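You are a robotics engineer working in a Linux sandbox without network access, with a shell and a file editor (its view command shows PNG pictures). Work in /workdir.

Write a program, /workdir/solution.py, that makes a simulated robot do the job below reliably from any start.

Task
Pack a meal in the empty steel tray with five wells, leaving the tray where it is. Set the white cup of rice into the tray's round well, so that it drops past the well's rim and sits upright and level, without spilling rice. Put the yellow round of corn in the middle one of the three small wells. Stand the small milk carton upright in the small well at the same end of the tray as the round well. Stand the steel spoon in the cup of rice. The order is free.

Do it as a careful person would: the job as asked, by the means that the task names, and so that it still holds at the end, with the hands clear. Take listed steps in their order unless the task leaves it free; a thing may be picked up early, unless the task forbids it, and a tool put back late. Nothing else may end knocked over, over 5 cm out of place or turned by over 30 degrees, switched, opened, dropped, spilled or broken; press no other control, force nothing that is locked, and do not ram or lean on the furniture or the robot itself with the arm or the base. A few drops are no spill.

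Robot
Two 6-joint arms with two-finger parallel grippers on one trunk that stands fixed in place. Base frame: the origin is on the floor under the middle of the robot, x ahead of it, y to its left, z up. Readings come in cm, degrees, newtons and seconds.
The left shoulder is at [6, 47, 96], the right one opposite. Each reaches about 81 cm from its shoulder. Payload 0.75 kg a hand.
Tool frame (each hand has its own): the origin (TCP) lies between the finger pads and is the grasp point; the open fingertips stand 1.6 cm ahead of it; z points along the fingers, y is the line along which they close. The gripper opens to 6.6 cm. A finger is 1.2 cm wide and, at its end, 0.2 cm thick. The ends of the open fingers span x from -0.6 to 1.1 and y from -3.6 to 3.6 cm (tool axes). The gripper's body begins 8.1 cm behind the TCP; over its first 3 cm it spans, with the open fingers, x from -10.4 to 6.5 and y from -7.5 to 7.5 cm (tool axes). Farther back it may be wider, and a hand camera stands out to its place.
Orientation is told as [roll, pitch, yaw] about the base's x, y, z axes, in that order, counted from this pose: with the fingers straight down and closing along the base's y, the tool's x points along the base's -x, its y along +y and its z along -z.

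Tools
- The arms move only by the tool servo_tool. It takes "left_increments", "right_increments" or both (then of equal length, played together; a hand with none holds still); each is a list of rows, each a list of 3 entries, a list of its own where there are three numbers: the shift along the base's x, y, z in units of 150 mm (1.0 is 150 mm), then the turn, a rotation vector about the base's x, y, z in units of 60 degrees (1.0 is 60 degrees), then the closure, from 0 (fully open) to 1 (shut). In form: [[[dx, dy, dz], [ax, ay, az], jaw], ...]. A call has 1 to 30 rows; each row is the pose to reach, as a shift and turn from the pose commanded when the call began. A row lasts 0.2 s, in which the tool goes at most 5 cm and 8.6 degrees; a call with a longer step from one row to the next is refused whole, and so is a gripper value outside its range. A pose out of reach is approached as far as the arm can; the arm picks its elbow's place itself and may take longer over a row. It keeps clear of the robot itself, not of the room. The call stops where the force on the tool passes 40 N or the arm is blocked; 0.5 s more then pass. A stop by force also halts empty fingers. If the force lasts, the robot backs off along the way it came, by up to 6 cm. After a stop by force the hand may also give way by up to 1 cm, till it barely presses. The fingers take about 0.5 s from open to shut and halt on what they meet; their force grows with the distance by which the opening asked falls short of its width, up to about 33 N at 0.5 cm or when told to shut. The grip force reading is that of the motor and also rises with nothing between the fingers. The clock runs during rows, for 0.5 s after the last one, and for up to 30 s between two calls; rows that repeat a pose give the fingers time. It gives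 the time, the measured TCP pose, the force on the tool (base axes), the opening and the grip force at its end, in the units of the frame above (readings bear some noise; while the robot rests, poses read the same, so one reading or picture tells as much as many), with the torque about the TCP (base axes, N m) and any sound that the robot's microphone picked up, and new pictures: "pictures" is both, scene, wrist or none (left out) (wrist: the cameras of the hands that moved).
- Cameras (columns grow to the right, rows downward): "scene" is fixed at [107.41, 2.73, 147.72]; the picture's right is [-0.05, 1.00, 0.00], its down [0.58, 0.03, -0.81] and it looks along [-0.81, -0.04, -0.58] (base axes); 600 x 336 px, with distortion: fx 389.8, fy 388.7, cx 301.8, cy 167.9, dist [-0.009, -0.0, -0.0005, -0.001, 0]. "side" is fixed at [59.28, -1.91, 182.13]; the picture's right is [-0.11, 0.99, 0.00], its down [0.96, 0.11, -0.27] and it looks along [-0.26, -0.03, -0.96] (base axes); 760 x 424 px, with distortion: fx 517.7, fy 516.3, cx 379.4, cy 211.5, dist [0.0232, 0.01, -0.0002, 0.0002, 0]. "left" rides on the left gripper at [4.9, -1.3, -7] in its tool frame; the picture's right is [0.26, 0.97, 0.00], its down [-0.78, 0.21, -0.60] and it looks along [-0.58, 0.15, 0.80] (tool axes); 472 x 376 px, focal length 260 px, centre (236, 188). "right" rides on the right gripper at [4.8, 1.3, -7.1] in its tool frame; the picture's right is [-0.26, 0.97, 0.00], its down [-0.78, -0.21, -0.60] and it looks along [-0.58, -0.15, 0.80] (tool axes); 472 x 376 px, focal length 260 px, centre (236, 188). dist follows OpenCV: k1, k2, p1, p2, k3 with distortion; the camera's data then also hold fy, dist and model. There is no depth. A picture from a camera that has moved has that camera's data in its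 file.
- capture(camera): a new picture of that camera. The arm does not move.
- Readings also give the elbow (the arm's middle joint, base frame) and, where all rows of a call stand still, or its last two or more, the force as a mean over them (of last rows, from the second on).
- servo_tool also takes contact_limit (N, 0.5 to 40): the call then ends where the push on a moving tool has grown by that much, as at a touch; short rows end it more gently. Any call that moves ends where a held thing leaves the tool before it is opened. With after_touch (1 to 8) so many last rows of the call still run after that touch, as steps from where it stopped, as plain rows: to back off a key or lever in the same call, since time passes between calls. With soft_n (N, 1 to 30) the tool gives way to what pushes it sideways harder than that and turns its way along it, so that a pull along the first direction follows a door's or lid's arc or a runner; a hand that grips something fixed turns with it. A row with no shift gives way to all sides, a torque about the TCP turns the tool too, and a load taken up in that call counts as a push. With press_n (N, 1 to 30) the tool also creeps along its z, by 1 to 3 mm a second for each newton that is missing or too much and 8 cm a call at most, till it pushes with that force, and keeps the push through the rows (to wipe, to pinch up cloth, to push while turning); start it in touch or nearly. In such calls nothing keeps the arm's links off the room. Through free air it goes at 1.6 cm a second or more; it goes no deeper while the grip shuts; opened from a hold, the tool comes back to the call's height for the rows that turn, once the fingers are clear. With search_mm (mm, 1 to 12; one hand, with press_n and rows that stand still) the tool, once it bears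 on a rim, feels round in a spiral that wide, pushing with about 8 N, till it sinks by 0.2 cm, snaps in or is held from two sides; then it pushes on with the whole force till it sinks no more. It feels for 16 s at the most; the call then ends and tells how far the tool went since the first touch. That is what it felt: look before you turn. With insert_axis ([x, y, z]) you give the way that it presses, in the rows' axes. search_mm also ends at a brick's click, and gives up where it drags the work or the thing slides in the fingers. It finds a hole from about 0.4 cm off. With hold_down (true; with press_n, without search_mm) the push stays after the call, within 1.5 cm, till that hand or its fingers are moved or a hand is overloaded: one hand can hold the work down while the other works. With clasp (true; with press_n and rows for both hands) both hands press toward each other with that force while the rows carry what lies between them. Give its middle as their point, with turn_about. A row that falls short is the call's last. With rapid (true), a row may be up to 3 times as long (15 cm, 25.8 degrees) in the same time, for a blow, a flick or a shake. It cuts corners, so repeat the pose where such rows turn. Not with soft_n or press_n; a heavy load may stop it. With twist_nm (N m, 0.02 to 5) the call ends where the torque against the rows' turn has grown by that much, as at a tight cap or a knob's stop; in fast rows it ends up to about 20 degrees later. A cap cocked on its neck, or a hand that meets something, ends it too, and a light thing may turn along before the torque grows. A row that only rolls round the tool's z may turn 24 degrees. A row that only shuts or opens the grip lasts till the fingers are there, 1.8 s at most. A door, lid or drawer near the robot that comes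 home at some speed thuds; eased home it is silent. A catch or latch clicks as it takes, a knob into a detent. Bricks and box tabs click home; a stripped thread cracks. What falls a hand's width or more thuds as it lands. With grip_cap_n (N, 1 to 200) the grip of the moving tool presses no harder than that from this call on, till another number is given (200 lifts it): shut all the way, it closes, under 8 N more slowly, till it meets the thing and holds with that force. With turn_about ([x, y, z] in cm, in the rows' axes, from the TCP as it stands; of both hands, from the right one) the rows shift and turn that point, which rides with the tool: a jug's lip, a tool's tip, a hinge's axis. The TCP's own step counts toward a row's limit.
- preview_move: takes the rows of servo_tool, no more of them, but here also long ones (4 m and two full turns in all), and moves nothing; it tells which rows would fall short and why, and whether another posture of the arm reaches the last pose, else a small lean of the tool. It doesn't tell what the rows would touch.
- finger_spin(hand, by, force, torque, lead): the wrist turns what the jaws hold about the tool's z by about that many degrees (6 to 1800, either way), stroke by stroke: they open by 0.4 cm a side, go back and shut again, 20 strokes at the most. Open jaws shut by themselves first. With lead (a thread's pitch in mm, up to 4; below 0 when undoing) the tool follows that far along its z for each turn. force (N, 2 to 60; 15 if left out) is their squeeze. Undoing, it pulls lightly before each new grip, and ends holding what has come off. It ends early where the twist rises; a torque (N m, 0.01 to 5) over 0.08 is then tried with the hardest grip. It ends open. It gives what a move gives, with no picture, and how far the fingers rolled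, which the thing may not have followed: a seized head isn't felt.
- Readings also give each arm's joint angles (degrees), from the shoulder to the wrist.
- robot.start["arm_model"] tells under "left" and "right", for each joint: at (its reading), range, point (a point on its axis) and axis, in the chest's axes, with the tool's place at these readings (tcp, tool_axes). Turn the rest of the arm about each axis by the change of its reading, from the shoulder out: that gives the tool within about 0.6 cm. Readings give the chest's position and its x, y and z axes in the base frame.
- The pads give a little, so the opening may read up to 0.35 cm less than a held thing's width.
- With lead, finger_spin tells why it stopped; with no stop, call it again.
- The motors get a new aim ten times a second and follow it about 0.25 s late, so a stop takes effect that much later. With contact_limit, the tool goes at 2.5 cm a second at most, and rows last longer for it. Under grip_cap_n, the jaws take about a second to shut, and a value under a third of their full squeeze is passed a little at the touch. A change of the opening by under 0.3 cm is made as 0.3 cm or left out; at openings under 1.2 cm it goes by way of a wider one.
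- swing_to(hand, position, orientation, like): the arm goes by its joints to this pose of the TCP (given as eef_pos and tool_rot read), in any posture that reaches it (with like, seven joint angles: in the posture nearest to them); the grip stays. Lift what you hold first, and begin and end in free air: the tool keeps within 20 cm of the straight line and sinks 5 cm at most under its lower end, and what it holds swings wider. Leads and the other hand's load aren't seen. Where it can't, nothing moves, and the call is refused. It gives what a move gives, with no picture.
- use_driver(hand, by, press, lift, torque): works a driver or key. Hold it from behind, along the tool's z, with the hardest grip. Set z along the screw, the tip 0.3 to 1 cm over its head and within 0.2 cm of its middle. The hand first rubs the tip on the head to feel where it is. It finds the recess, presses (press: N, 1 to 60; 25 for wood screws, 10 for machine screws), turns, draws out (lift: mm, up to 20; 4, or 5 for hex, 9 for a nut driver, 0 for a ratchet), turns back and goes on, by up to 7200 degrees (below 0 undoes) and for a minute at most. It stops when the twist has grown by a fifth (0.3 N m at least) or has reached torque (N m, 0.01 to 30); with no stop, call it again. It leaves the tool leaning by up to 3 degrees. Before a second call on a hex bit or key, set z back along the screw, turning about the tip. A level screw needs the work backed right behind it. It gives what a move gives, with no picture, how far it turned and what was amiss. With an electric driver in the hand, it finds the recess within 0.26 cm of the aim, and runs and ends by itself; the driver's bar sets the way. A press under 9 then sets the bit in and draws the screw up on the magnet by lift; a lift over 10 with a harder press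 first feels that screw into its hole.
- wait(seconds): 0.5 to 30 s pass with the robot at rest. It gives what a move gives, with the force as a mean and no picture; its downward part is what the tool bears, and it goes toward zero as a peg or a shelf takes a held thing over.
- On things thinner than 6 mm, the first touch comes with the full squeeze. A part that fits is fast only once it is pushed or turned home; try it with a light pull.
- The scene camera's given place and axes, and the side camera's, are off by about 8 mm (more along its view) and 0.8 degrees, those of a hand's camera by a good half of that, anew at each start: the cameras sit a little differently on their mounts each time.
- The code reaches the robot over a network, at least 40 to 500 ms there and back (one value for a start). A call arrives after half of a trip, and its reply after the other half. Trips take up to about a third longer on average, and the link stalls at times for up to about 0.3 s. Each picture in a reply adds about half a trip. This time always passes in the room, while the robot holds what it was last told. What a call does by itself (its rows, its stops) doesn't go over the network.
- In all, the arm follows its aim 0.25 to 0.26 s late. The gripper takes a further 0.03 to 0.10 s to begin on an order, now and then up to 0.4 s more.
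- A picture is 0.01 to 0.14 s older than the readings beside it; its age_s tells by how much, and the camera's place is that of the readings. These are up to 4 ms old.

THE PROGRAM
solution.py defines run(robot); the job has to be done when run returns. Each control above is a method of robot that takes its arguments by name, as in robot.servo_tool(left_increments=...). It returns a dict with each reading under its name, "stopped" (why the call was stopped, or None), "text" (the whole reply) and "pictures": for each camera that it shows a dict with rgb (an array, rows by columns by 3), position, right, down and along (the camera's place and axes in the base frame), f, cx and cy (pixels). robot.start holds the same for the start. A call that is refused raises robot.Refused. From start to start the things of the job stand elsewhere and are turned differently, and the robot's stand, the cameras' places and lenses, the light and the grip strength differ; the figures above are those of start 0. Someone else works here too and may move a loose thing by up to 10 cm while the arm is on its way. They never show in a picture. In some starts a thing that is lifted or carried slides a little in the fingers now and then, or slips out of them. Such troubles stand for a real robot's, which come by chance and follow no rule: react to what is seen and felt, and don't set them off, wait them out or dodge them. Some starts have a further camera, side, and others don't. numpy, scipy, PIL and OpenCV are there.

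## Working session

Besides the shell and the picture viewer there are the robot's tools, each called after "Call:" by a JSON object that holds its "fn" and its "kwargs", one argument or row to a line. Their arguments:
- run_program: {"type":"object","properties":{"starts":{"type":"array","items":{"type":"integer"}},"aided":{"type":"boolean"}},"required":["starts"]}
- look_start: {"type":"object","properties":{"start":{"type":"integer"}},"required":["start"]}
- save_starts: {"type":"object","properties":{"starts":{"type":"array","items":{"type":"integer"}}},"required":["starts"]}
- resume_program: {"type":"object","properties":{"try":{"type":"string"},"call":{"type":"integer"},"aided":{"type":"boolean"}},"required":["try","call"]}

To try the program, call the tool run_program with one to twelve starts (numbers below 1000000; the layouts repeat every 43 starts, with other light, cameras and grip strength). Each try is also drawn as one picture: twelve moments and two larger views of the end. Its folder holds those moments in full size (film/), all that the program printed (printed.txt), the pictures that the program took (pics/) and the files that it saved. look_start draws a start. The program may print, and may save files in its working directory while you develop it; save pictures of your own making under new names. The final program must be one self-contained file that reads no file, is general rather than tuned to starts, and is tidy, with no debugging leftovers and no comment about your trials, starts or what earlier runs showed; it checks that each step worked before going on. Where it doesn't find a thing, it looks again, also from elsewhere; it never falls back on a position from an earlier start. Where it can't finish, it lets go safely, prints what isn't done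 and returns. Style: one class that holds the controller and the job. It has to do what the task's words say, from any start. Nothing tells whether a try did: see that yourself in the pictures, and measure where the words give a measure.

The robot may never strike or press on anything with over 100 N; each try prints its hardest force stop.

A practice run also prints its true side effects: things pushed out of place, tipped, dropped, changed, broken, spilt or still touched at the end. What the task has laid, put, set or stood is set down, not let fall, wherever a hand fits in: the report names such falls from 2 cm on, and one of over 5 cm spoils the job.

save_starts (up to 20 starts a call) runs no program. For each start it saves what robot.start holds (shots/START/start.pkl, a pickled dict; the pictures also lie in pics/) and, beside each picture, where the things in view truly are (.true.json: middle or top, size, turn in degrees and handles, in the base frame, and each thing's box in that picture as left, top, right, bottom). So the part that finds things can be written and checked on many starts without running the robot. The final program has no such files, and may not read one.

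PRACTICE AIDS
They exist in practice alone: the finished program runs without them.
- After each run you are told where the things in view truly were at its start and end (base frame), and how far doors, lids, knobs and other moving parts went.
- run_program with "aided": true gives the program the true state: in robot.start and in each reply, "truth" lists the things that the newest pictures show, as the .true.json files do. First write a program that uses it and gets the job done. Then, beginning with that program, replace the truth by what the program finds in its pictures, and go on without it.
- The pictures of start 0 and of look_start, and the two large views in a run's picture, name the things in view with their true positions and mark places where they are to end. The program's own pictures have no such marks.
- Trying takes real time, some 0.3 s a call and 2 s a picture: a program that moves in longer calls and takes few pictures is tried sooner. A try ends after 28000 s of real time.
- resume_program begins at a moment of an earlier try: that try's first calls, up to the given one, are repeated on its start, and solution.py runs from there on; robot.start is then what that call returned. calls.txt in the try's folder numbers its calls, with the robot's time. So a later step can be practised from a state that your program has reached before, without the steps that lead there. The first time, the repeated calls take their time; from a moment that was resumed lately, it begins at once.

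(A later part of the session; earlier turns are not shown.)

```bash
cd /workdir; cat src/7_act.py
```

```text
    # ------------------------------------------------------------ picking

    def adjust(self, plan):
        """Looks at the thing that is to be picked, and moves the planned grip along with it."""
        name, before = plan.name, self.poses[plan.name]
        views = [self.take_view(plan.hand)]
        pose, likeness = self.fit_thing(name, before, views, CLOSE_UP)
        rival, rival_likeness = self.search(name, views, cells_near(before, 11))
        self.log("rival", name, rival, rival_likeness)
        # A thing that is found at its place again and again is given the benefit of the doubt.
        benefit = 0.03 * self.tries[name]
        if rival_likeness > likeness + benefit and norm(rival[:3, 3] - pose[:3, 3]) > 0.8:
            likeness = 0.0
        if not self.believe(name, (pose, likeness), max(CONFIRMED + 0.03 - benefit, 0.15)):
            raise Setback(f"the {name} is no longer where it was")
        plan.pick = pose @ inverse(before) @ plan.pick

    def sink(self, hand, goal, tries, within):
        if not self.creep(hand, goal, tries, within):
            raise Setback(f"the {hand} hand came down on something")

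    def pick(self, plan):
        hand, name, grip = plan.hand, plan.name, GRIP[plan.name]
        self.park(other_hand(hand))
        self.failed_picks[name].append(plan.pick)
        self.travel(hand, backed(plan.pick, LOOK_DISTANCE))
        self.adjust(plan)
        self.grip(hand, min(grip.approach + 1.5, OPENING))
        self.sink(hand, backed(plan.pick, 4), 2, 0.4)
        self.adjust(plan)
        self.grip(hand, grip.approach)
        self.sink(hand, backed(plan.pick, 2), 2, 0.25)
        if name == "spoon":
            self.creep(hand, lifted(plan.pick, 0.7), 3, 0.2)
            self.touch_down(hand, DOWN, 4.5)
        else:
            self.sink(hand, plan.pick, 3, 0.15)
        self.log("at grip", name, step_between(plan.pick, self.tool(hand)))
        self.grip(hand, 0, grip.force)
        self.log("shut", name, self.width(hand), self.readings[f"{hand}_grasp_force"])
        rest = self.poses.pop(name)
        self.held[hand] = name, inverse(self.tool(hand)) @ rest
        self.check_grip(hand)
        self.rise(hand)
        self.look_at_load(hand)
        self.failed_picks[name].pop()
        self.put_back_if_slid(hand, rest)

    def put_back_if_slid(self, hand, rest):
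        """A thing that hangs by its very top is set straight down, to be taken anew."""
        name, in_hand = self.held[hand]
        pose = self.tool(hand) @ in_hand
        hold = (inverse(in_hand) @ shift(*FINGERTIP))[2, 3]
        if hold > HIGHEST_HOLD.get(name, np.inf) and angle_from_up(pose[:3, 2]) < 12 and self.tries[name] < 5:
            back = shift(*(rest - pose)[:3, 3]) @ self.tool(hand)
            self.lower(Record(hand=hand, spot=rest, put=back, early=0))
            raise Setback(f"the {name} has slid to the fingertips")

    def holds(self, hand):
        return hand in self.held and GRIP[self.held[hand][0]].least < self.width(hand) < GRIP[self.held[hand][0]].most

    def check_grip(self, hand):
        if not self.holds(hand):
            raise Setback(f"the {self.held[hand][0]} is not in the {hand} hand")

    def fit_load(self, name, tool, pose, views):
        """The pose of a held thing that may have slid or swung in the fingers, and its likeness."""
        pinch = tool @ shift(*PINCH)
        # The cup swings down about its rolled lip, the other things about the line of the grip.
        axis = np.cross(pose[:3, 2], pose[:3, 3] - pinch[:3, 3]) if name == "cup" else pinch[:3, 1]
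        grip = GRIP[name]
        changes = [np.zeros(6), *((*sink * DOWN, 0, 0, 0) for sink in grip.sinks),
                   *((0, 0, 0, *swing * axis / norm(axis)) for swing in grip.swings)]
        best = pose, 0.0
        for change in changes:
            rest = inverse(pinch) @ stepped(pinch, change) @ inverse(pinch) @ pose
            spread = 100 * step_between(pinch @ rest, pinch @ pose_of(np.diag(grip.slide) / 100) @ rest)
            fitted, likeness = self.fit_thing(name, pinch @ rest, views, spread)
            best = likeliest([best, (fitted, likeness - any(change) * (0.15 if name == "spoon" else 0.08))])
            if best[1] > 0.5:
                break
        return best

    def look_at_load(self, hand):
        """Sees how the held thing lies in the fingers now."""
        self.check_grip(hand)
        views = self.fixed_views() + [self.take_view(hand)]
        name, in_hand = self.held[hand]
        tool = self.tool(hand)
        pose, likeness = self.fit_load(name, tool, tool @ in_hand, views)
        if likeness > CONFIRMED:
            self.held[hand] = name, inverse(tool) @ pose
        self.log("load", name, tool @ self.held[hand][1], likeness, step_between(in_hand, self.held[hand][1]), self.width(hand))

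    # ------------------------------------------------------------ putting

    def hover(self, hand, spot):
        """Brings the load over its goal, and returns the plan that fits what is seen from there."""
        plan = self.plan_put(hand, spot)
        height = LIFT + 2 * (plan.name == "spoon")
        for _ in range(3):
            if plan.margin <= 0:
                break
            self.travel(hand, self.above(hand, plan.put, height), 2.0)
            self.look_at_load(hand)
            plan = self.plan_put(hand, spot, 12 * TURN_COST)
            self.log("put plan", plan.name, plan)
            over = self.above(hand, plan.put, height)
            missing = step_between(self.tool(hand), over)
            if plan.margin > 0 and norm(missing[:3]) < 4 and norm(missing[3:]) < 25:
                self.creep(hand, over)
                return plan
        raise Setback(f"the {plan.name} can't be set down as it is held")

    def lower(self, plan):
        """Sets the load down from over its goal, and lets go."""
        hand, (name, in_hand) = plan.hand, self.held[plan.hand]
        lowest = 0.5 * (plan.early == 0)
        for height, tries in ((5, 3), (2.5, 2), (lowest, 5 if plan.early else 3)):
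            if not self.creep(hand, lifted(plan.put, height), tries, 0.25):
                break
        self.check_grip(hand)
        if plan.early == 0 and name == "spoon":
            self.touch_down(hand, (plan.put @ in_hand)[:3, 0], 2)
        elif plan.early == 0:
            self.touch_down(hand, DOWN, 3)
        self.log("at put", name, step_between(plan.put, self.tool(hand)), self.readings[f"{hand}_force"][2])
        if self.tool(hand)[2, 3] - plan.put[2, 3] + plan.early > 2.2:
            raise Setback(f"the {name} doesn't go down into its place")
        self.let_go(hand, plan.spot)

    def let_go(self, hand, spot):
        """Opens the fingers, no wider than need be till they are clear, and takes the hand away."""
        name, in_hand = self.held.pop(hand)
        pose = self.tool(hand) @ in_hand
        in_cup = name == "spoon" and spot is None
        floor = COUNTER + TRAY_FLOOR * (spot is None)
        self.poses[name] = pose if in_cup else standing(*pose[:2, 3], yaw_of(pose), floor)
        self.unchecked = hand, name
        self.grip(hand, self.width(hand) + GRIP[name].release)
        self.loosen_tray()
        if in_cup:
            self.creep(hand, withdrawn(self.tool(hand)))
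        else:
            self.rise(hand)
        self.grip(hand, OPENING)

    # ------------------------------------------------------------ checking

    def in_place(self, name):
        """Whether the thing was last seen as the job wants it."""
        if name not in self.poses:
            return False
        pose = self.poses[name]
        if name == "spoon":
            if not self.in_place("cup"):
                return False
            tip = carry(pose, np.array([(SPOON_END, 0, 0.6)]))[0] - self.poses["cup"][:3, 3]
            return norm(tip[:2]) < CUP_INSIDE and tip[2] < 3.5 and angle_from_up(-pose[:3, 0]) < 55
        if name == "corn":
            middle = carry(inverse(self.well(name)) @ pose, np.array([(0, 0, CORN_HEIGHT / 2)]))[0]
            return abs(middle[:2]).max() < 2.5 and middle[2] < 3.6
        foot = (inverse(self.well(name)) @ pose)[:3, 3]
        return abs(foot[:2]).max() < 2.8 and foot[2] < 1.2 and angle_from_up(pose[:3, 2]) < 9

    def rim_break(self, view):
        """By what share the brightness of the cup's plain rim is broken at most, as by a handle across it."""
        ring = carry(self.poses["cup"], oval_edge(0, 0, CUP_HEIGHT, 4.75, 4.75, 0.1)[:, :3])
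        pixels = project(view, ring)[0]
        brightness = sample(view.rgb.mean(2), pixels)
        usual = median_filter(brightness, 51, mode="wrap")
        clear = minimum_filter((sample(view.free, pixels) > 0.9) & self.unhidden(view, ring, "cup"), 9, mode="wrap")
        return (clear * abs(brightness - usual) / (usual + 0.05)).max()

    def fit_standing_spoon(self, views):
        """Finds where the spoon's handle crosses the cup's plain white rim, and fits the spoon there."""
        cup = self.poses["cup"]
        azimuth, lean, roll, depth = grid(np.arange(0, 360, 3), np.arange(12, 52, 4), (0, 180), (0.5, 1.3))
        foot = CUP_INSIDE - (CUP_HEIGHT - depth) * np.tan(np.radians(lean))
        poses = (shift(*cup[:3, 3]) @ spin("z", azimuth) @ shift(foot, 0, depth)
                 @ spin("y", 90 + lean) @ spin("x", roll) @ shift(-SPOON_END, 0, -0.5))
        handle = SPOON_EDGES[~first_part("spoon", SPOON_EDGES)]
        mouth = carry(cup, oval_edge(0, 0, CUP_HEIGHT, CUP_FLANGE - 0.3, CUP_FLANGE - 0.3)[:, :3])
        support = sum(edge_support(cropped(view, mouth), poses, handle, 0.2)[0].sum(1) for view in views)
        pose, likeness = likeliest(self.fit_thing("spoon", poses[k], views, (0.3, 0.3, 0.4, 3, 3, 8))
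                                   for k in np.argsort(-support)[:6])
        return pose, likeness * np.interp(max(map(self.rim_break, views)), (0.1, 0.3), (0.5, 1.5))

    def fit_settled(self, name, views):
        """Fits a thing as it should have come to rest, or tilted if that is much likelier."""
        if name == "spoon" and self.in_place(name):
            return self.fit_standing_spoon(views)
        level, tilted = (self.fit_thing(name, self.poses[name], views, spread) for spread in (CLOSE_UP, LOOSE))
        return tilted if tilted[1] > level[1] + 0.08 else level

    def inspect(self, hand, name):
        """Looks at what was just set down, and at whatever else should be in its place by now."""
        names = [each for each in THINGS if each == name or self.in_place(each)]
        points = np.vstack([carry(self.poses[each], hull_points(each)) for each in names])
        views = self.look_from(hand, points, 29, DOWN) + self.fixed_views()
        for each in names:
            self.believe(each, self.fit_settled(each, views), CONFIRMED)
        self.unchecked = None

    # ------------------------------------------------------------ the job

    def log(self, *what):
        pass

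    def recover(self):
        """After a setback: clears the hands of what is around them, and notes what may have moved."""
        for hand in HANDS:
            if hand in self.held and not self.holds(hand):
                name, in_hand = self.held.pop(hand)
                pose = self.tool(hand) @ in_hand
                self.last_seen[name] = standing(*pose[:2, 3], yaw_of(pose))
                self.grip(hand, min(self.width(hand) + 1.6, GRIP[name].approach))
            if hand not in self.parked:
                self.rise(hand, float(np.clip(COUNTER + 18 - self.tool(hand)[2, 3], 1, LIFT + 2)))
                if hand not in self.held:
                    self.grip(hand, OPENING)
        self.loosen_tray()

    def unload(self, hand):
        """Sets down what a setback left in the hand: by turns in its place and on the counter."""
        name = self.held[hand][0]
        self.tries[name] += 1
        spots = [None] if self.tries[name] % 2 == 0 and self.tries[name] < MOST_TRIES else []
        spots += self.free_spots(name, 8)
        spot = next((spot for spot in spots if self.plan_put(hand, spot).margin > 0), spots[-1])
        self.lower(self.hover(hand, spot))

    def step(self):
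        """Takes the job one move further. Tells whether there was anything left to do."""
        todo = [name for name in THINGS if not self.in_place(name) and self.tries[name] < MOST_TRIES]
        lost = [name for name in todo if name not in self.poses]
        if todo == ["spoon"] and not self.in_place("cup"):
            todo = []
        if self.held:
            self.unload(*self.held)
        elif self.unchecked:
            self.inspect(*self.unchecked)
        elif lost:
            self.locate(lost[0])
        elif todo:
            plan = self.choose_plan([name for name in todo if name != "spoon"] or todo)
            self.log("plan", plan.name, plan)
            self.tries[plan.name] += 1
            self.pick(plan)
            self.lower(self.hover(plan.hand, plan.spot))
        else:
            return False
        return True

    def leave(self, hand):
        """Parks the hand. What it may still hold is first lowered till it bears on something."""
        if hand in self.held:
            for _ in range(4):
                self.touch_down(hand, DOWN, 5)
            self.let_go(hand, self.tool(hand))
        self.park(hand)

    def pack(self):
        troubles = (Setback, self.robot.Refused)
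        for _ in range(MOST_STEPS):
            try:
                if not self.step():
                    break
            except troubles as trouble:
                print(f"Setback: {trouble}.")
                with suppress(*troubles):
                    self.recover()
        for hand in HANDS:
            with suppress(*troubles):
                self.leave(hand)
        missing = [name for name in THINGS if not self.in_place(name)]
        print(f"Not done: the {', the '.join(missing)}." if missing else "The meal is packed.")


def run(robot):
    MealPacker(robot).pack()
```

```bash
cd /workdir; cat src/4_control.py
```

```text
# ---------------------------------------------------------------- the robot and the job

class Setback(Exception):
    """A step did not work out; the job goes on from a fresh look."""


# Unknowns of the calibration, six to a block, with the spread that each has at first.
UNKNOWNS = {"tray": (2, 2, 0.01, 0.01, 0.01, 3),
            "scene": (1, 1, 1, 0.7, 0.7, 0.7), "side": (1, 1, 1, 0.7, 0.7, 0.7),
            **{(hand, "joints"): (1.1, 1.1, 1.1, 2, 2.5, 2) for hand in HANDS},
            **{(hand, "mount"): (0.4, 0.4, 0.4, 0.4, 0.4, 0.4) for hand in HANDS},
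            **{(name, "play"): (0.1, 0.1, 0.1, 0.2, 0.2, 0.2) for name in HANDS},
            **{(name, "play"): (0.1, 0.1, 0.1, 0.05, 0.05, 0.05) for name in ("scene", "side")}}
BLOCK = {key: slice(6 * i, 6 * i + 6) for i, key in enumerate(UNKNOWNS)}
SPREAD = np.concatenate(list(UNKNOWNS.values()))

COLOURS = {"corn": "yellow", "carton": "blue", "cup": "white"}
# Shares of a thing that show its colour, and the factors that these put on its likeness.
# The carton's blue foot may be shaded or turned away, so it counts for little.
COLOUR_FACTOR = {"corn": ((0, 0.5), (0, 1)), "carton": ((0, 0.5), (0.85, 1)), "cup": ((0.5, 0.78), (0.4, 1))}
VIVID = ("corn", "carton")
WELL_OF = {"corn": "middle", "cup": "round", "carton": "corner"}

# How far a thing may be from a guess of its pose, as spreads of shift and turn.
ON_COUNTER = (0.6, 0.6, 0.05, 0.1, 0.1, 5)
CLOSE_UP = (0.7, 0.7, 0.25, 0.3, 0.3, 5)
LOOSE = (0.8, 0.8, 0.5, 5, 5, 6)
# Likenesses from which a thing is taken as seen: where it was expected, and anywhere.
CONFIRMED, FOUND = 0.28, 0.38

# How each thing is held: the opening on the way there, the squeeze, the usual width and the
# widths that tell of a sound grip, how much wider the fingers go to let go, how far it may
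# slide and turn in them (tool axes), and the larger sinks and swings that are looked for.
GRIP = {"corn": Record(approach=OPENING, force=5, width=4.8, least=4.0, most=5.2, release=0.7,
                       slide=(0.3, 0.1, 0.3, 1, 3, 1), sinks=(1,), swings=()),
        "cup": Record(approach=4.6, force=25, width=1.5, least=0.8, most=2.3, release=1.6,
                      slide=(0.4, 0.3, 0.5, 4, 5, 4), sinks=(), swings=(15, 30, 45, 60)),
        "carton": Record(approach=OPENING, force=10, width=4.0, least=2.7, most=4.4, release=1.6,
                         slide=(0.3, 0.1, 0.3, 1, 3, 1), sinks=(1, 2), swings=(-15, 15, -30, 30, -50, 50)),
        "spoon": Record(approach=2.8, force=25, width=1.1, least=0.45, most=1.7, release=1.8,
                        slide=(0.5, 0.1, 0.3, 1, 6, 2), sinks=(1.5,), swings=(-18, 18, -36, 36))}
CUP_PINCH = 4.5                         # from the cup's axis
HIGHEST_HOLD = {"corn": 3.1, "cup": 6.35, "carton": 8.7}        # of the fingertips over a thing's base
PARKED = {hand: shift(27, -33 * MIRROR[hand], 114) @ pointing(50 * MIRROR[hand], 0) for hand in HANDS}
LOOK_DISTANCE = 10.0
LIFT = 7.0
SPOON_LEAN, SPOON_FOOT = 20.0, 0.8
TURN_COST = 0.0005                      # to a plan's score, for each degree that the hand turns
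BLOCKED = 18.0                          # N upward on a sinking tool, more than friction makes
MOST_TRIES = 9                          # for each thing
MOST_STEPS = 70


class MealPacker:
    def __init__(self, robot):
        self.robot = robot
        self.readings = dict(robot.start)
        pictures = robot.start["pictures"]
        self.fixed_cameras = [name for name in ("scene", "side") if name in pictures]
        self.mount = {h: inverse(self.read_pose(h)) @ camera_pose(pictures[h]) for h in HANDS}
        self.blank_view = {h: make_view(h, pictures[h]) for h in HANDS}      # in the tool frame
        for hand, view in self.blank_view.items():
            view.pose = self.mount[hand]
            for side in (-1, 1):
                cover(view, finger_points(OPENING, side), 10)
        self.aim = {h: self.read_pose(h) for h in HANDS}
        self.closure = {h: 1 - self.width(h) / OPENING for h in HANDS}
        self.state = np.zeros(len(SPREAD))
        self.covariance = np.diag(SPREAD ** 2)
        self.tray_found_at = None
        self.usual_tray_fit = 0.0   # in the fixed cameras
        self.station = None         # the near corner of the cup sealer's foot
        self.poses = {}             # where the things are, as far as that is known
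        self.last_seen = {}         # where the things were that have to be found again
        self.parked = set()
        self.held = {}              # hand: (name, the thing's pose in the tool frame)
        self.unchecked = None       # (hand, name) from letting go till the result is seen
        self.surveys = 0
        self.tries = dict.fromkeys(THINGS, 0)
        self.failed_picks = {name: [] for name in THINGS}       # tool poses

    # ------------------------------------------------------------ readings

    def read_pose(self, hand):
        roll, pitch, yaw = self.readings[f"{hand}_tool_rot"]
        return (shift(*self.readings[f"{hand}_eef_pos"])
                @ spin("z", yaw) @ spin("y", pitch) @ spin("x", roll) @ POINTING_DOWN)

    def joints(self, hand):
        return np.delete(np.array(self.readings[f"{hand}_joint angles"], float), 2)

    def width(self, hand):
        return self.readings[f"{hand}_grip_width"]

    def corrected(self, hand, read, joints, state):
        """Where a tool truly is that reads this pose at these joint angles."""
        true = forward(hand, joints + state[..., BLOCK[hand, "joints"]])[2]
        return stepped(true @ inverse(forward(hand, joints)[2]) @ read, state[..., BLOCK[hand, "play"]])

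    def tool(self, hand):
        return self.corrected(hand, self.read_pose(hand), self.joints(hand), self.state)

    # ------------------------------------------------------------ calibration

    def tray_pose(self, state):
        return stepped(self.tray_found_at, state[..., BLOCK["tray"]])

    def view_tool(self, view, state):
        return self.corrected(view.name, view.given @ inverse(self.mount[view.name]), view.joints, state)

    def view_pose(self, view, state):
        if view.name not in HANDS:
            return stepped(view.given, state[..., BLOCK[view.name]] + state[..., BLOCK[view.name, "play"]])
        error = shift(*FINGERTIP) @ pose_of(state[..., BLOCK[view.name, "mount"]]) @ shift(*-FINGERTIP)
        return self.view_tool(view, state) @ error @ self.mount[view.name]

    def forget(self, key):
        part = BLOCK[key]
        self.state[part] = 0
        self.covariance[part] = self.covariance[:, part] = 0
        self.covariance[part, part] = np.diag(SPREAD[part] ** 2)

    def loosen_tray(self):
        """Allows for a nudge that the tray may have had."""
        self.covariance[BLOCK["tray"], BLOCK["tray"]] += np.diag(np.square((0.2, 0.2, 0, 0, 0, 0.6)))

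    def calibrate(self, view, edge, pose_at, least):
        """Kalman update from a thing of known pose in the view; tells how well its edges fit."""
        states = self.state + 0.01 * np.vstack([np.zeros(len(SPREAD)), np.eye(len(SPREAD))])
        cameras, things = self.view_pose(view, states), pose_at(states)
        view.pose, pose = cameras[0], things[0]
        slope = step_between(pose, view.pose @ inverse(cameras[1:]) @ things[1:]).T / 0.01
        spread = slope @ self.covariance @ slope.T + 1e-6 * np.eye(6)
        size = np.sqrt(np.linalg.eigvalsh(spread[:3, :3])[-1])
        slack = np.clip(size / 4, 0.1, 0.5)
        steps = scatter(2 * spread, 4000 if size > 0.8 else 600)
        support, in_sight = np.mean(edge_support(view, stepped(pose, steps), edge[::2], slack), -1)
        if in_sight[0] < (0.35 if size > 0.8 else 0.15):
            return 0.0
        fits = [fit_edges([(view, edge)], pose, spread, (slack, slack / 2, 0.06, 0.04), steps[k])
                for k in np.argsort(-support)[:5 if size > 0.8 else 2]]
        support, in_sight = np.mean(edge_support(view, stepped(pose, np.array([f[0] for f in fits])), edge, 0.08), -1)
        step, left = fits[support.argmax()]
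        quality = support.max() / max(in_sight[support.argmax()], 0.1)
        if quality > least and surprise(step, spread) < 36:
            gain = self.covariance @ slope.T @ np.linalg.inv(spread)
            self.state = self.state + gain @ step
            self.covariance = self.covariance - gain @ (spread - left) @ gain.T
            view.pose = self.view_pose(view, self.state)
        return quality

    def place_view(self, view, fingers=False):
        """Sets the view's camera pose, as well as the open fingers and the tray in it allow."""
        self.forget((view.name, "play"))
        free = view.free
        if fingers and view.name in HANDS:
            view.free = np.ones_like(free)
            self.calibrate(view, finger_edges(OPENING), lambda states: self.view_tool(view, states), 0.4)
        if self.tray_found_at is not None:
            view.free = free.copy()
            loads = [(name, self.tool(hand) @ in_hand) for hand, (name, in_hand) in self.held.items()]
            for name, pose in loads + list(self.poses.items()):
                if name in ("cup", "carton"):
                    cover(view, carry(pose, hull_points(name)), 2)
            # From high above, the counter's glare can wash out the tray's outline.
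            edge = WELL_EDGES if view.name == "side" else TRAY_EDGES
            view.tray_fit = self.calibrate(view, edge, self.tray_pose, 0.3)
            self.poses["tray"] = self.tray_pose(self.state)
        view.free = free

    def recalibrate(self, views):
        """Goes over the views once more, from the arms' present estimate and with none of its certainty."""
        for name in self.fixed_cameras:
            self.forget(name)
        estimate, self.covariance = self.state.copy(), np.diag(SPREAD ** 2)
        for view in views:
            self.place_view(view, True)
        self.state = self.state - self.covariance @ (estimate / SPREAD ** 2)
        for view in views:
            self.place_view(view)

    def take_view(self, name, fingers=False):
        view = make_view(name, self.robot.capture(camera=name)["pictures"][name])
        if name in HANDS:
            view.joints = self.joints(name)
        view.pose = self.view_pose(view, self.state)
        self.cover_robot(view)
        self.place_view(view, fingers)
        return view

    def cover_robot(self, view):
        for hand in HANDS:
            tool = self.tool(hand)
            for side in (-1, 1):
                cover(view, carry(tool, finger_points(self.width(hand), side)), 4)
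            if hand != view.name:
                for part in HAND_PARTS:
                    cover(view, carry(tool, part), 5)
                elbow, wrist, _ = forward(hand, self.joints(hand))
                cube = block(*[(-3.5, 3.5)] * 3)
                for a, b in ((SHOULDER[hand], elbow[:3, 3]), (elbow[:3, 3], wrist[:3, 3])):
                    cover(view, np.vstack([a + cube, b + cube]), 3)

    # ------------------------------------------------------------ free room

    @contextmanager
    def supposing(self, name, pose):
        """Has a thing at another pose, or off the map if that is None, for the time of a with block."""
        actual = self.poses
        self.poses = {key: value for key, value in {**actual, name: pose}.items() if value is not None}
        yield
        self.poses = actual

    def distance(self, points, skip=()):
        """From points to the nearest of the counter, its fixtures and the things on it."""
        flat = points.reshape(-1, 3)
        nearest = np.full(len(flat), 99.0) if "counter" in skip else flat[:, 2] - COUNTER
        for low, high in () if self.station is None else FIXTURES + self.station:
            near = np.flatnonzero(((flat > low - 9) & (flat < high + 9)).all(1))
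            nearest[near] = np.minimum(nearest[near], box_distance(flat[near], low, high))
        for name, pose in {**self.last_seen, **self.poses}.items():
            if name not in skip:
                near = np.flatnonzero(abs(flat - pose[:3, 3]).max(1) < (26 if name == "tray" else 16))
                nearest[near] = np.minimum(nearest[near], distance_to(name, carry(inverse(pose), flat[near])))
        return nearest.reshape(points.shape[:-1])

    def body_room(self, hand, tools):
        """Room around the gripper's body and the forearm, with the other hand parked."""
        elbow, wrist, _ = forward(hand, joints_for(hand, tools)[0])
        arm = elbow[:, None, :3, 3] + np.linspace(0.4, 1, 5)[:, None] * (wrist - elbow)[:, None, :3, 3]
        points = np.concatenate([carry(tools, np.vstack(HAND_PARTS)), arm], 1)
        to_other = box_distance(carry(inverse(PARKED[other_hand(hand)]), points), (-12, -9, -26), (8, 9, 3))
        room = np.minimum(self.distance(points), to_other)
        room[:, -arm.shape[1]:] -= 4.5
        return room.min(1)

    def finger_room(self, tools, width, skip=()):
        points = np.vstack([finger_points(width, side) for side in (-1, 1)])
        return self.distance(carry(tools, points), skip).min(1)

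    def room(self, hand, tools):
        """Room around the hand as it is now, with what it holds."""
        room = np.minimum(self.body_room(hand, tools), self.finger_room(tools, self.width(hand)))
        if hand in self.held:
            name, in_hand = self.held[hand]
            room = np.minimum(room, self.distance(carry(tools @ in_hand, hull_points(name))).min(1))
        return room

    # ------------------------------------------------------------ motion

    def servo(self, hand, aims, **options):
        """Plays the aims as rows. Tells why the robot stopped short, if it did."""
        for first in range(0, len(aims), 25):
            part = aims[first:first + 25]
            rows = [[(s[:3] / 15).tolist(), (s[3:] / 60).tolist(), self.closure[hand]]
                    for s in step_between(self.aim[hand], part)]
            reply = self.robot.servo_tool(**{f"{hand}_increments": rows}, **options)
            self.readings.update(reply)
            if reply["stopped"] or "out of reach" in reply["text"]:
                self.aim[hand] = self.read_pose(hand)
                return reply["stopped"] or "fell short of its aim"
            self.aim[hand] = part[-1]
        return None

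    def play(self, hand, path, pace):
        """Follows a finely sampled path, as far as the arm can, at up to pace cm a row."""
        path = forward(hand, np.minimum(joints_for(hand, self.within_reach(hand, path))[0], JOINTS_END))[2]
        for _ in range(3):
            stop = self.servo(hand, paced(path, pace))
            if not stop:
                return
            self.log("stop", hand, stop[:90], self.joints(hand))
            # Only in a stretched arm can the joints' friction alone read as a force that stops it.
            if "force" not in stop or self.joints(hand)[2] > 62:
                break
            nearest = norm(step_between(self.aim[hand], path) * (1, 1, 1, 0.3, 0.3, 0.3)).argmin()
            path = np.concatenate([self.aim[hand][None], path[nearest:]])
        raise Setback(f"the {hand} arm {stop.split(';')[0]}")

    def route(self, hand, start, goal, level):
        """Tool poses from start to goal over what is in the way. level: only turn about the vertical."""
        def leg(a, b, count):
            share = np.linspace(0, 1, count)[:, None]
            if level:
                tools = stepped(a, share * step_between(a, b))
            else:
                qa, qb = joints_for(hand, a)[0], joints_for(hand, b)[0]
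                tools = forward(hand, qa + share * (qb - qa))[2]
            tools[:, :3, 3] = wrist_point(a) + share * (wrist_point(b) - wrist_point(a)) + HAND * tools[:, :3, 2]
            return tools

        best, best_score = None, -np.inf
        for k, height in enumerate([0] + list(max(start[2, 3], goal[2, 3]) + np.array([0, 2, 4, 7, 10, 15, 21]))):
            a, b = (self.above(hand, end, height - end[2, 3]) if height > end[2, 3] else end for end in (start, goal))
            path = np.concatenate([leg(start, a, 8), leg(a, b, 50), leg(b, goal, 8)])
            room = self.room(hand, path)
            ends = min(room[0], room[-1], 1.0)
            score = min(room[8:-8].min(), 3.0) + 2 * min(room.min() - ends, 0) - 0.05 * k
            score += min(joints_for(hand, path)[1].min() + 1, 0)
            if score > best_score:
                best, best_score = path, score
        return best, best_score

    def travel(self, hand, goal, pace=3.5):
        """A long move through free air; it ends within a centimetre or two of the goal."""
        self.forget((hand, "play"))
        self.parked.discard(hand)
        level = hand in self.held and self.held[hand][0] != "spoon"
        path, score = self.route(hand, self.tool(hand), goal, level)
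        if score < 0.3:
            raise Setback(f"no free way for the {hand} arm")
        path = forward(hand, joints_for(hand, path)[0] - self.state[BLOCK[hand, "joints"]])[2]
        # The soft joints leave the tool low after a rise and high after a descent.
        share = np.linspace(0, 1, len(path))[:, None]
        lead = np.maximum(1 - 6 * share, 0) * step_between(path[0], self.aim[hand])
        lead[:, 2] += np.interp(share[:, 0], (0, 0.1, 0.85, 1), (0, 1.2, 1.2, 0))
        self.play(hand, stepped(path, lead), pace)
        lead = step_between(self.read_pose(hand), self.aim[hand])
        self.aim[hand] = stepped(self.read_pose(hand), np.clip(lead, (-1, -1, -2.5, -4, -4, -4), (1, 1, 3, 4, 4, 4)))

    def within_reach(self, hand, tools, spare=0.3):
        """Draws tool poses in, at their own height, till the arm has this much reach to spare."""
        x, y, z = np.moveaxis(wrist_point(tools) - SHOULDER[hand], -1, 0)
        excess = np.maximum(1 - np.sqrt(np.maximum((REACH - spare) ** 2 - z * z, 1)) / np.hypot(x, y), 0)
        return shift(-x * excess, -y * excess) @ tools

    def creep(self, hand, goal, tries=1, within=0.15):
        """A short straight move by what is missing to the goal, made again while it falls short.

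        Tells whether the way was free: False where the tool has come down on something.
        """
        for attempt in range(tries):
            missing = step_between(self.tool(hand), goal)
            if attempt and max(norm(missing[:3]), norm(missing[3:]) / 12) < within * max(1, attempt - 1):
                break
            self.play(hand, stepped(self.aim[hand], np.linspace(0, 1, 12)[:, None] * missing), 1.5)
            if self.readings[f"{hand}_force"][2] > BLOCKED:
                return False
        return True

    def touch_down(self, hand, direction, seconds):
        """Lets the tool sink along a direction till it, or what it holds, bears lightly on something."""
        before = self.read_pose(hand)
        stop = self.servo(hand, np.array([self.aim[hand]] * round(seconds / 0.2)),
                          press_n=3, insert_axis=direction.tolist())
        if not stop:
            self.aim[hand] = stepped(self.aim[hand], step_between(before, self.read_pose(hand)))

    def grip(self, hand, opening, force=200):
        self.closure[hand] = float(np.clip(1 - opening / OPENING, 0, 1))
        for _ in range(3):
            if not self.servo(hand, np.array([self.aim[hand]] * 3), grip_cap_n=force):
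                break

    def rise(self, hand, height=LIFT + 2):
        self.creep(hand, self.above(hand, self.tool(hand), height))

    def above(self, hand, tools, height=LIFT):
        """Poses above these, drawn in toward the shoulder where the arm is too short for them."""
        return self.within_reach(hand, lifted(tools, height), 1.9)

    def vantage(self, hand, points, distance, direction):
        """A free tool pose whose camera sees the points from about that far, along about that direction."""
        tools = pointing(*grid(np.arange(-180, 180, 15), (-20, -10, 0, 15, 30, 45), np.arange(-180, 180, 30)))
        sight = tools[:, :3, :3] @ self.mount[hand][:3, :3] @ (0, -0.25, 0.97)
        tools[:, :3, 3] = points.mean(0) - distance * sight - tools[:, :3, :3] @ self.mount[hand][:3, 3]
        joints, spare = joints_for(hand, tools)
        blank = self.blank_view[hand]
        seen = sample(blank.free, project(blank, carry(inverse(tools), points))[0]).mean(1)
        score = (sight @ direction / norm(direction) + 0.7 * seen + 0.02 * np.minimum(spare, 5)
                 - 0.0003 * abs(joints - self.joints(hand)).sum(1))
        order = [k for k in np.argsort(-score) if spare[k] > 2.5 and sight[k, 2] < -0.45][:60]
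        if order:
            for tool in tools[order][self.room(hand, tools[order]) > 3][:5]:
                if self.route(hand, self.tool(hand), tool, False)[1] > 0.5:
                    return tool
        return None

    def park(self, hand):
        if hand not in self.parked:
            self.travel(hand, PARKED[hand])
            self.parked.add(hand)
```

```bash
cd /workdir; cat src/5_job.py src/6_plan.py
```

```text
    # ------------------------------------------------------------ finding the tray and the fixtures

    def find_tray(self, views, yaws):
        """Takes the place on which the views agree most."""
        found = np.array([peak for view in views for peak in peaks(
            match_map(edge_map(view, COUNTER + TRAY_DECK)[0], TRAY_EDGES, yaws, 0.3), yaws, 1, 3)])
        alike = (norm(found[:, None, :2] - found[:, :2]) < 6) & (abs(wrap(found[:, None, 2] - found[:, 2])) < 15)
        x, y, yaw, _ = found[(alike @ found[:, 3] ** 2 + found[:, 3] ** 2).argmax()]
        self.tray_found_at = standing(x, y, yaw)
        self.forget("tray")
        for view in views:
            self.place_view(view)

    def fixed_views(self):
        """New views of the fixed cameras. If the tray has left its place in them, it is found anew."""
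        state, covariance, tray = self.state.copy(), self.covariance.copy(), self.poses["tray"]
        packed = [name for name in THINGS if self.in_place(name)]
        views = [self.take_view(name) for name in self.fixed_cameras]
        if np.mean([view.tray_fit for view in views]) < 0.8 * self.usual_tray_fit:
            self.state, self.covariance = state, covariance
            self.find_tray(views, yaw_of(tray) + np.arange(-40, 41, 5))
            self.log("tray anew", "tray", self.poses["tray"], step_between(tray, self.poses["tray"]))
            for name in packed:
                self.poses[name] = self.poses["tray"] @ inverse(tray) @ self.poses[name]
        return views

    def find_station(self, views):
        """Slides the orange sealer's shape over the counter till it fills the orange in the views."""
        shape = np.vstack([block(*(np.linspace(a + 0.5, b - 0.5, n) for a, b, n in zip(low, high, (6, 6, 2))))
                           for low, high in SEALER])
        corners = block(np.arange(35, 70), np.arange(-55, -12), [COUNTER])
        score = sum(sample((2 * colour_mask(view, "orange") - 1) * view.free,
                           project(view, corners[:, None] + shape)[0]).mean(1) for view in views)
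        self.station = corners[score.argmax()]

    # ------------------------------------------------------------ finding the things

    def unhidden(self, view, points, name):
        """Which points the view sees past the tray, the fixtures and the other things."""
        toward = view.pose[:3, 3] - points
        reach = np.minimum(np.geomspace(0.5, 45, 26)[:, None], norm(toward))
        rays = points + reach[..., None] * toward / norm(toward)[:, None]
        return self.distance(rays, (name, "spoon")).min(0) > -0.15

    def sights(self, name, pose, views):
        """(view, the thing's edges that can show in it) for the views that see it at this pose."""
        pairs = []
        for view in views:
            edge = own_edges(name, carry(inverse(pose), view.pose[None, :3, 3])[0])
            points = carry(pose, edge[:, :3])
            if sample(view.free, project(view, points)[0]).sum() > 8:
                edge = edge[self.unhidden(view, points, name)]
                if len(edge) > 8:
                    pairs.append((view, edge))
        return pairs

    def likeness(self, name, pose, views):
        """How well the views bear out the thing at this pose: near 1 if they all show it, 0 if none."""
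        agreeing, seen, coloured, shown = np.zeros(2), np.zeros(2), 1.0, 1.0
        for view, edge in self.sights(name, pose, views):
            support, in_sight = edge_support(view, pose, edge, 0.1)
            parts = np.array([first_part(name, edge), ~first_part(name, edge)])
            agreeing += parts @ support
            seen += parts @ in_sight
            if name in COLOURS:
                points = carry(pose, coloured_points(name, carry(inverse(pose), view.pose[None, :3, 3])[0]))
                if len(points):
                    pixels = project(view, points)[0]
                    weight = sample(view.free, pixels) * self.unhidden(view, points, name)
                    coloured += sample(colour_mask(view, COLOURS[name]), pixels) @ weight
                    shown += weight.sum()
        weight = seen / (seen + 20) + 1e-6
        share = np.maximum(agreeing / (seen + 10), 0.01)
        shape = (share ** (weight / weight.sum())).prod() * min(1.0, 0.75 + weight.min())
        return shape * np.interp(coloured / shown, *COLOUR_FACTOR[name]) if name in COLOURS else shape

    def fit_thing(self, name, guess, views, spread):
        """The thing's pose near a guess, and its likeness there.

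        spread: six spreads of a step as for stepped, or rows of such steps that it may have made.
        """
        spread = np.diag(spread) if np.ndim(spread) == 1 else spread
        covariance = spread.T @ spread
        sights = self.sights(name, guess, views)
        if not sights:
            return guess, 0.0
        steps = scatter(covariance, 600)
        slack = np.clip(np.sqrt(covariance.diagonal()[:3].max()) / 4, 0.1, 0.3)
        support = sum(edge_support(view, stepped(guess, steps), edge, slack)[0].sum(1) for view, edge in sights)
        fits = []
        for k in {0, (support * (1 - 0.02 * surprise(steps, covariance))).argmax()}:
            step = steps[k]
            for slacks in ((slack, 0.1), (0.06, 0.04)):
                step = fit_edges(self.sights(name, stepped(guess, step), views), guess, covariance, slacks, step)[0]
            fits.append((step, self.likeness(name, stepped(guess, step), views)))
        step, likeness = max(fits, key=lambda fit: fit[1] - 0.004 * surprise(fit[0], covariance))
        return stepped(guess, step), likeness

    def colour_map(self, colour, views, z):
        """For each cell of the counter, how much the views agree on a colour at height z."""
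        votes, seen = 0.0, 0.5
        for view in views:
            pixels = project(view, map_points(COUNTER + z))[0]
            votes = votes + sample(colour_mask(view, colour) * view.free, pixels)
            seen = seen + sample(view.free, pixels)
        return cv2.GaussianBlur(votes / seen, (0, 0), 1.2 / CELL)

    def guesses(self, name, views, within):
        """Likely poses of a thing that stands as it should, in the cells of the map that within marks."""
        height, edge, yaws = {"cup": (CUP_HEIGHT, CUP_EDGES, [0]),
                              "corn": (CORN_HEIGHT, CORN_EDGES, [0]),
                              "carton": (CARTON[2], CARTON_EDGES[CARTON_EDGES[:, 2] == CARTON[2]], range(0, 180, 10)),
                              "spoon": (0.55, SPOON_EDGES, range(0, 360, 4))}[name]
        maps = [edge_map(view, COUNTER + height) for view in views]
        field = sum(edges for edges, _ in maps) / (sum(free for _, free in maps) + 1)[..., None]
        part = first_part(name, edge)
        first, second = (match_map(field, edges, yaws, 0.2) for edges in (edge[part], edge[~part]))
        scores = (first + second + 2 * np.minimum(first, second)) / 4
        if name in VIVID:
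            scores += self.colour_map(COLOURS[name], views, 2.0)
        else:
            scores -= 0.25 * self.colour_map("any", views, height)
        skip = ("counter", *THINGS) + ("tray",) * (name in self.last_seen and name != "spoon")
        free = (self.distance(map_points(COUNTER), skip) > 0.5) & (MAP_X > self.station[0] + COUNTER_FRONT - 2)
        scores[:, ~(free & within)] = -1
        return [standing(x, y, yaw) for x, y, yaw, _ in peaks(scores, yaws, 8 if name == "spoon" else 4, 2.5)]

    def fallen_guesses(self, name, views):
        """Likely poses of the corn or the carton on its side, near where its colour shows."""
        x, y, _, _ = peaks(self.colour_map(COLOURS[name], views, 3.0)[None], [0], 1, 0)[0]
        near = np.arange(-2.5, 2.6, 0.5)
        dx, dy, yaw, face = grid(near, near, np.arange(0, 360, 10), (0, 90) if name == "carton" else (0,))
        height = CORN_RADIUS if name == "corn" else np.where(face, CARTON[0], CARTON[1]) / 2
        poses = standing(x + dx, y + dy, yaw, COUNTER + height) @ spin("x", 90) @ spin("z", face) @ shift(z=-1.8)
        edge = CARTON_EDGES if name == "carton" else CORN_EDGES
        support = sum(edge_support(view, poses, edge[::2], 0.25)[0].sum(1) for view in views)
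        return list(poses[np.argsort(-support)[:6]])

    def search(self, name, views, within=True):
        """The likeliest pose of a thing in the views, and its likeness."""
        guesses = self.guesses(name, views, within)
        fits = [self.fit_thing(name, guess, views, ON_COUNTER) for guess in guesses]
        if name in self.last_seen:
            fits.append(self.fit_thing(name, self.last_seen[name], views, LOOSE))
            if name in VIVID:
                fits += [self.fit_thing(name, guess, views, CLOSE_UP) for guess in self.fallen_guesses(name, views)]
            if name == "spoon" and self.in_place("cup"):
                fits.append(self.fit_standing_spoon(views))
        return likeliest(fits)

    def believe(self, name, fit, least):
        """Puts a thing on the map if its likeness is good enough, and else takes it off."""
        pose, likeness = fit
        self.log("believe" if likeness > least else "doubt", name, pose, likeness)
        if likeness > least:
            self.poses[name] = pose
            self.last_seen.pop(name, None)
        elif name in self.poses:
            self.last_seen[name] = self.poses.pop(name)
        return likeness > least

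    def locate(self, name):
        """Looks for a thing around where it was last seen, then all over the counter."""
        if name in self.last_seen:
            x, y = self.last_seen[name][:2, 3]
            around = block(x + np.linspace(-10, 10, 5), y + np.linspace(-10, 10, 5), [COUNTER + 2])
            hand = min(HANDS, key=lambda hand: abs(SHOULDER[hand][1] - y))
            for each in HANDS:
                self.park(each)
            views = self.fixed_views()
            for direction in (DOWN, (0.6, 0, -1), (0, 0.7 * MIRROR[hand], -1), (0, -0.5 * MIRROR[hand], -1)):
                views += self.look_from(hand, around, 30, direction)
                if len(views) > len(self.fixed_cameras) + 1 and self.believe(
                        name, self.search(name, views, cells_near(self.last_seen[name], 18)), FOUND):
                    return
        self.tries[name] += 3 * (self.surveys > 0)
        views = self.survey()
        for each in THINGS:
            if each not in self.poses:
                self.believe(each, self.search(each, views), FOUND if self.surveys == 1 else CONFIRMED)

    def look_from(self, hand, points, distance, direction, fingers=False):
        tool = self.vantage(hand, points, distance, np.asarray(direction, float))
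        if tool is None:
            return []
        self.travel(hand, tool)
        return [self.take_view(hand, fingers)]

    def survey(self):
        """Views of the tray and the counter from all cameras, each time from somewhat elsewhere."""
        aside = np.array((0, (0, 0.5, -0.5)[self.surveys % 3], 0))
        for hand in HANDS:
            self.grip(hand, OPENING)
            self.park(hand)
        views = [self.take_view(name, True) for name in (*self.fixed_cameras, *HANDS)]
        self.find_tray(views, np.arange(0, 360, 5))
        self.find_station(views)
        for hand in HANDS:
            m = MIRROR[hand]
            tray = carry(self.poses["tray"], TRAY_EDGES[::10, :3])
            front = self.station[0] + COUNTER_FRONT
            strip = block(front + np.array([2, 8, 14]), -m * np.arange(-12, 25, 4), [COUNTER])
            side = block(front + np.arange(2, 31, 7), -m * np.arange(10, 41, 6), [COUNTER + 3])
            for points, distance, direction in ((tray, 32, (0, 0, -1)), (tray, 32, (0.2, m, -1)),
                                                (strip, 32, aside + (0.3, 0, -1)), (side, 34, aside + DOWN)):
                views += self.look_from(hand, points, distance, direction, True)
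            self.park(hand)
        self.recalibrate(views)
        self.usual_tray_fit = np.mean([view.tray_fit for view in views if view.name not in HANDS])
        self.surveys += 1
        return views


    # ------------------------------------------------------------ planning

    def well(self, name):
        """The pose of a thing that stands in the middle of its well."""
        return self.poses["tray"] @ shift(*WELLS[WELL_OF[name]][:2], TRAY_FLOOR)

    def margin(self, hand, ways, width, slack=0.0):
        """How safe the ways (arrays of tool poses) are: 1 with ample room and reach, 0 or less with none."""
        shape = ways[0].shape[:-2]
        ways = [tools.reshape(-1, 4, 4) for tools in ways]
        margin = np.minimum(np.min([joints_for(hand, tools)[1] for tools in ways], 0) / 1.5, 1)
        for tools in ways:
            ok = margin > 0
            if ok.any():
                fingers = self.finger_room(lifted(tools[ok], slack), width)
                room = np.minimum((fingers + 0.1) / 0.7, self.body_room(hand, tools[ok]) / 1.6)
                margin[ok] = np.minimum(margin[ok], room)
        return np.where(margin > 0, margin, -1).reshape(shape)

    def pick_margin(self, hand, name, tools):
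        """The margin for coming down the fingers' line to a grip, and for lifting from it."""
        ways = [backed(tools, d) for d in (0, 2, 5, LOOK_DISTANCE)] + [lifted(tools, 3), self.above(hand, tools)]
        margin = self.margin(hand, ways, GRIP[name].approach, 0.8 * (name == "spoon"))
        if name == "cup":
            # Should it slip, it swings through under the fingers; the counter must not end there.
            landing = 2 * (tools @ shift(*PINCH))[..., 0, 3] - self.poses[name][0, 3]
            margin = np.minimum(margin, np.interp(landing - self.station[0] - COUNTER_FRONT, (0, 4), (0.55, 1)))
        return margin

    def put_margin(self, hand, name, tools):
        ways = [lifted(tools, h) for h in (0, 2, 4)] + [self.above(hand, tools)]
        if name == "spoon":
            ways += [lifted(tools, -1), backed(tools, 3), withdrawn(tools)]
        with self.supposing(name, None):
            return self.margin(hand, ways, GRIP[name].width + GRIP[name].release)

    def grips(self, name):
        """Tool poses in the thing's frame by (azimuth about its axis, kind of grip), and each kind's cost.

        With a roll of 0 the camera is on the hand's lower side, from where it sees less.
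        """
        if name == "spoon":
            along, tilt, roll = grid((-3.0, -4.5, -6.0), (-15, 0, 15, 30, 45), (0, 180))
            grips = shift(along, 0, 0.3 * abs(np.sin(np.radians(tilt)))) @ pointing(0, tilt, roll) @ shift(*-FINGERTIP)
            return grips[None], 0.002 * abs(tilt - 20) - 0.03 * along + 0.1 * (roll == 0)
        height, tilt, roll, side = grid({"corn": (2.7, 3.1), "cup": (5.6, 6.1), "carton": (7.2, 8.0)}[name],
                                        (0, 15, 25, 35, 40, 45, 50, 55), (0, 180),
                                        (-1, 1) if name == "cup" else (0,))
        azimuths = np.arange(0, 360, 90 if name == "carton" else 15)
        grips = (spin("z", azimuths)[:, None] @ shift(0, side * CUP_PINCH, height)
                 @ pointing(0, tilt, roll) @ shift(*-PINCH))
        return grips, 0.003 * tilt * (1 + (roll == 0)) + 0.25 * (height - height.min())

    def goals(self, hand, name, spot):
        """Poses in which a thing may be let go, how far above its rest each is, and each one's cost.

        spot is a place on the counter, or None for the place that the job gives it.
        """
        if name == "spoon" and spot is None:
            azimuth, face = grid(np.arange(0, 360, 10), (0, 180))
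            foot = CUP_INSIDE - 0.35 - (CUP_HEIGHT - SPOON_FOOT) * np.tan(np.radians(SPOON_LEAN))
            goals = (shift(*self.poses["cup"][:2, 3], COUNTER + TRAY_FLOOR) @ spin("z", azimuth)
                     @ shift(foot, 0, SPOON_FOOT) @ spin("y", 90 + SPOON_LEAN) @ spin("x", face)
                     @ shift(-SPOON_END, 0, -0.6))
            return goals, 0.0 * azimuth, 0.0 * azimuth
        # The corn lies deep in its well: where the hand doesn't fit, it is let go a little early.
        early = (0.8, 1.4) if name == "spoon" else (0, 0.6, 1.2) if name == "corn" and spot is None else (0,)
        nearer = (0,) if spot is not None else (0, 0.4) if name == "cup" else (0, 0.8)
        azimuth, early, nearer = grid(np.arange(0, 360, 15), early, nearer)
        rest = self.well(name) if spot is None else spot
        toward = (SHOULDER[hand] - rest[:3, 3])[:2]
        goals = shift(*(nearer * toward[:, None] / norm(toward)), early) @ rest @ spin("z", azimuth)
        return goals, early, 0.3 * early + 0.4 * nearer + 0.08 * (azimuth % 90 > 0)

    def best_move(self, hand, name, picks, taking, grips, cost, spot, turn_cost):
        """Pairs the picks, by (azimuth, kind of grip), with the goals that the same kind of grip reaches."""
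        goals, early, goal_cost = self.goals(hand, name, spot)
        puts = goals[:, None] @ grips
        putting = self.put_margin(hand, name, puts)
        taking, before, after = taking[:, None], joints_for(hand, picks)[0][:, None], joints_for(hand, puts)[0]
        margin = np.minimum(taking, putting)
        turn = turn_between(picks[:, None], puts)
        if name != "spoon":
            margin = np.where((turn < 140) & (abs(before - after)[..., 5] < 170), margin, -1)
        # A stretched elbow and a straight wrist make the arm less exact.
        strain = sum(0.004 * np.maximum(62 - joints[..., 2], 0) + 0.002 * np.maximum(45 - joints[..., 4], 0)
                     for joints in (before, after))
        repeated = sum(0.15 * (turn_between(picks[:, None], pick) < 20) for pick in self.failed_picks[name])
        score = margin + 0.1 * (taking + putting) - cost - goal_cost[:, None] - turn_cost * turn - strain - repeated
        i, j, k = np.unravel_index(score.argmax(), score.shape)
        return Record(hand=hand, name=name, spot=spot, pick=picks[i, k], put=puts[j, k], early=early[j],
                      margin=margin[i, j, k], score=score[i, j, k])

    def plan_move(self, name, spot=None):
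        """The best way for either hand to take a thing to its place, or to a spot on the counter."""
        grips, cost = self.grips(name)
        picks = self.poses[name] @ grips
        plans = []
        for hand in HANDS:
            taking = self.pick_margin(hand, name, picks)
            kinds = taking.max(0) >= min(taking.max(), 0)
            plans.append(self.best_move(hand, name, picks[:, kinds], taking[:, kinds],
                                        grips[0, kinds], cost[kinds], spot, TURN_COST))
        return max(plans, key=lambda plan: plan.score)

    def plan_put(self, hand, spot, turn_cost=TURN_COST):
        """The best way to set down what the hand holds, as it lies in the fingers now.

        It may come down a little tilted: it rights itself when let go.
        """
        name, in_hand = self.held[hand]
        grip = inverse(in_hand)
        tilt, twist = grid((0, -2, 2, -5, 5, -8, 8), (0, -5, 5))
        twists = spin("x", 4 * twist) if name == "spoon" else spin("z", twist)
        grips = twists @ pose_of(np.outer(tilt, (0, 0, 0, *grip[:3, 1]))) @ grip
        picks = np.broadcast_to(self.tool(hand), (1, *grips.shape))
        return self.best_move(hand, name, picks, np.ones((1, len(grips))), grips,
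                              0.012 * tilt ** 2 + (0.04 if name == "spoon" else 0.002) * abs(twist), spot, turn_cost)

    def free_spots(self, name, count):
        """Places on the counter with room for a thing, the best for both arms first."""
        spots = self.station + block(COUNTER_FRONT + np.arange(7, 34, 2), np.arange(6, 53, 2), [0])
        free = self.distance(spots + (0, 0, 1), ("counter", name)) - norm(hull_points(name)[:, :2]).max()
        far = np.max([norm(spots - SHOULDER[hand]) for hand in HANDS], 0)
        merit = np.where(free > 1.5, np.minimum(free, 7) - 0.4 * np.maximum(far - 64, 0), -np.inf)
        for _ in range(count):
            k = merit.argmax()
            if np.isfinite(merit[k]):
                merit[norm(spots - spots[k]) < 5] = -np.inf
                yield standing(*spots[k, :2])

    def plan_relay(self, name):
        """Plans to a free spot of the counter, from which the thing goes to its place more safely."""
        plans = []
        for spot in self.free_spots(name, 6):
            first = self.plan_move(name, spot)
            with self.supposing(name, lifted(first.put @ inverse(first.pick) @ self.poses[name], -first.early)):
                second = self.plan_move(name)
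            first.margin, first.score = min(first.margin, second.margin), min(first.score, second.score) - 0.3
            plans.append(first)
            if first.margin > 0.9:
                break
        return plans

    def choose_plan(self, names):
        """The plan for the first of these things that can be moved safely."""
        for name in names:
            plans = [self.plan_move(name)]
            if plans[0].score < 0.45:
                plans += self.plan_relay(name)
            plan = max(plans, key=lambda plan: plan.score)
            if plan.margin > 0:
                return plan
            self.tries[name] += 2
        for name in names:
            self.last_seen[name] = self.poses.pop(name)
        raise Setback(f"there is no safe way to move the {' or the '.join(names)}")
```

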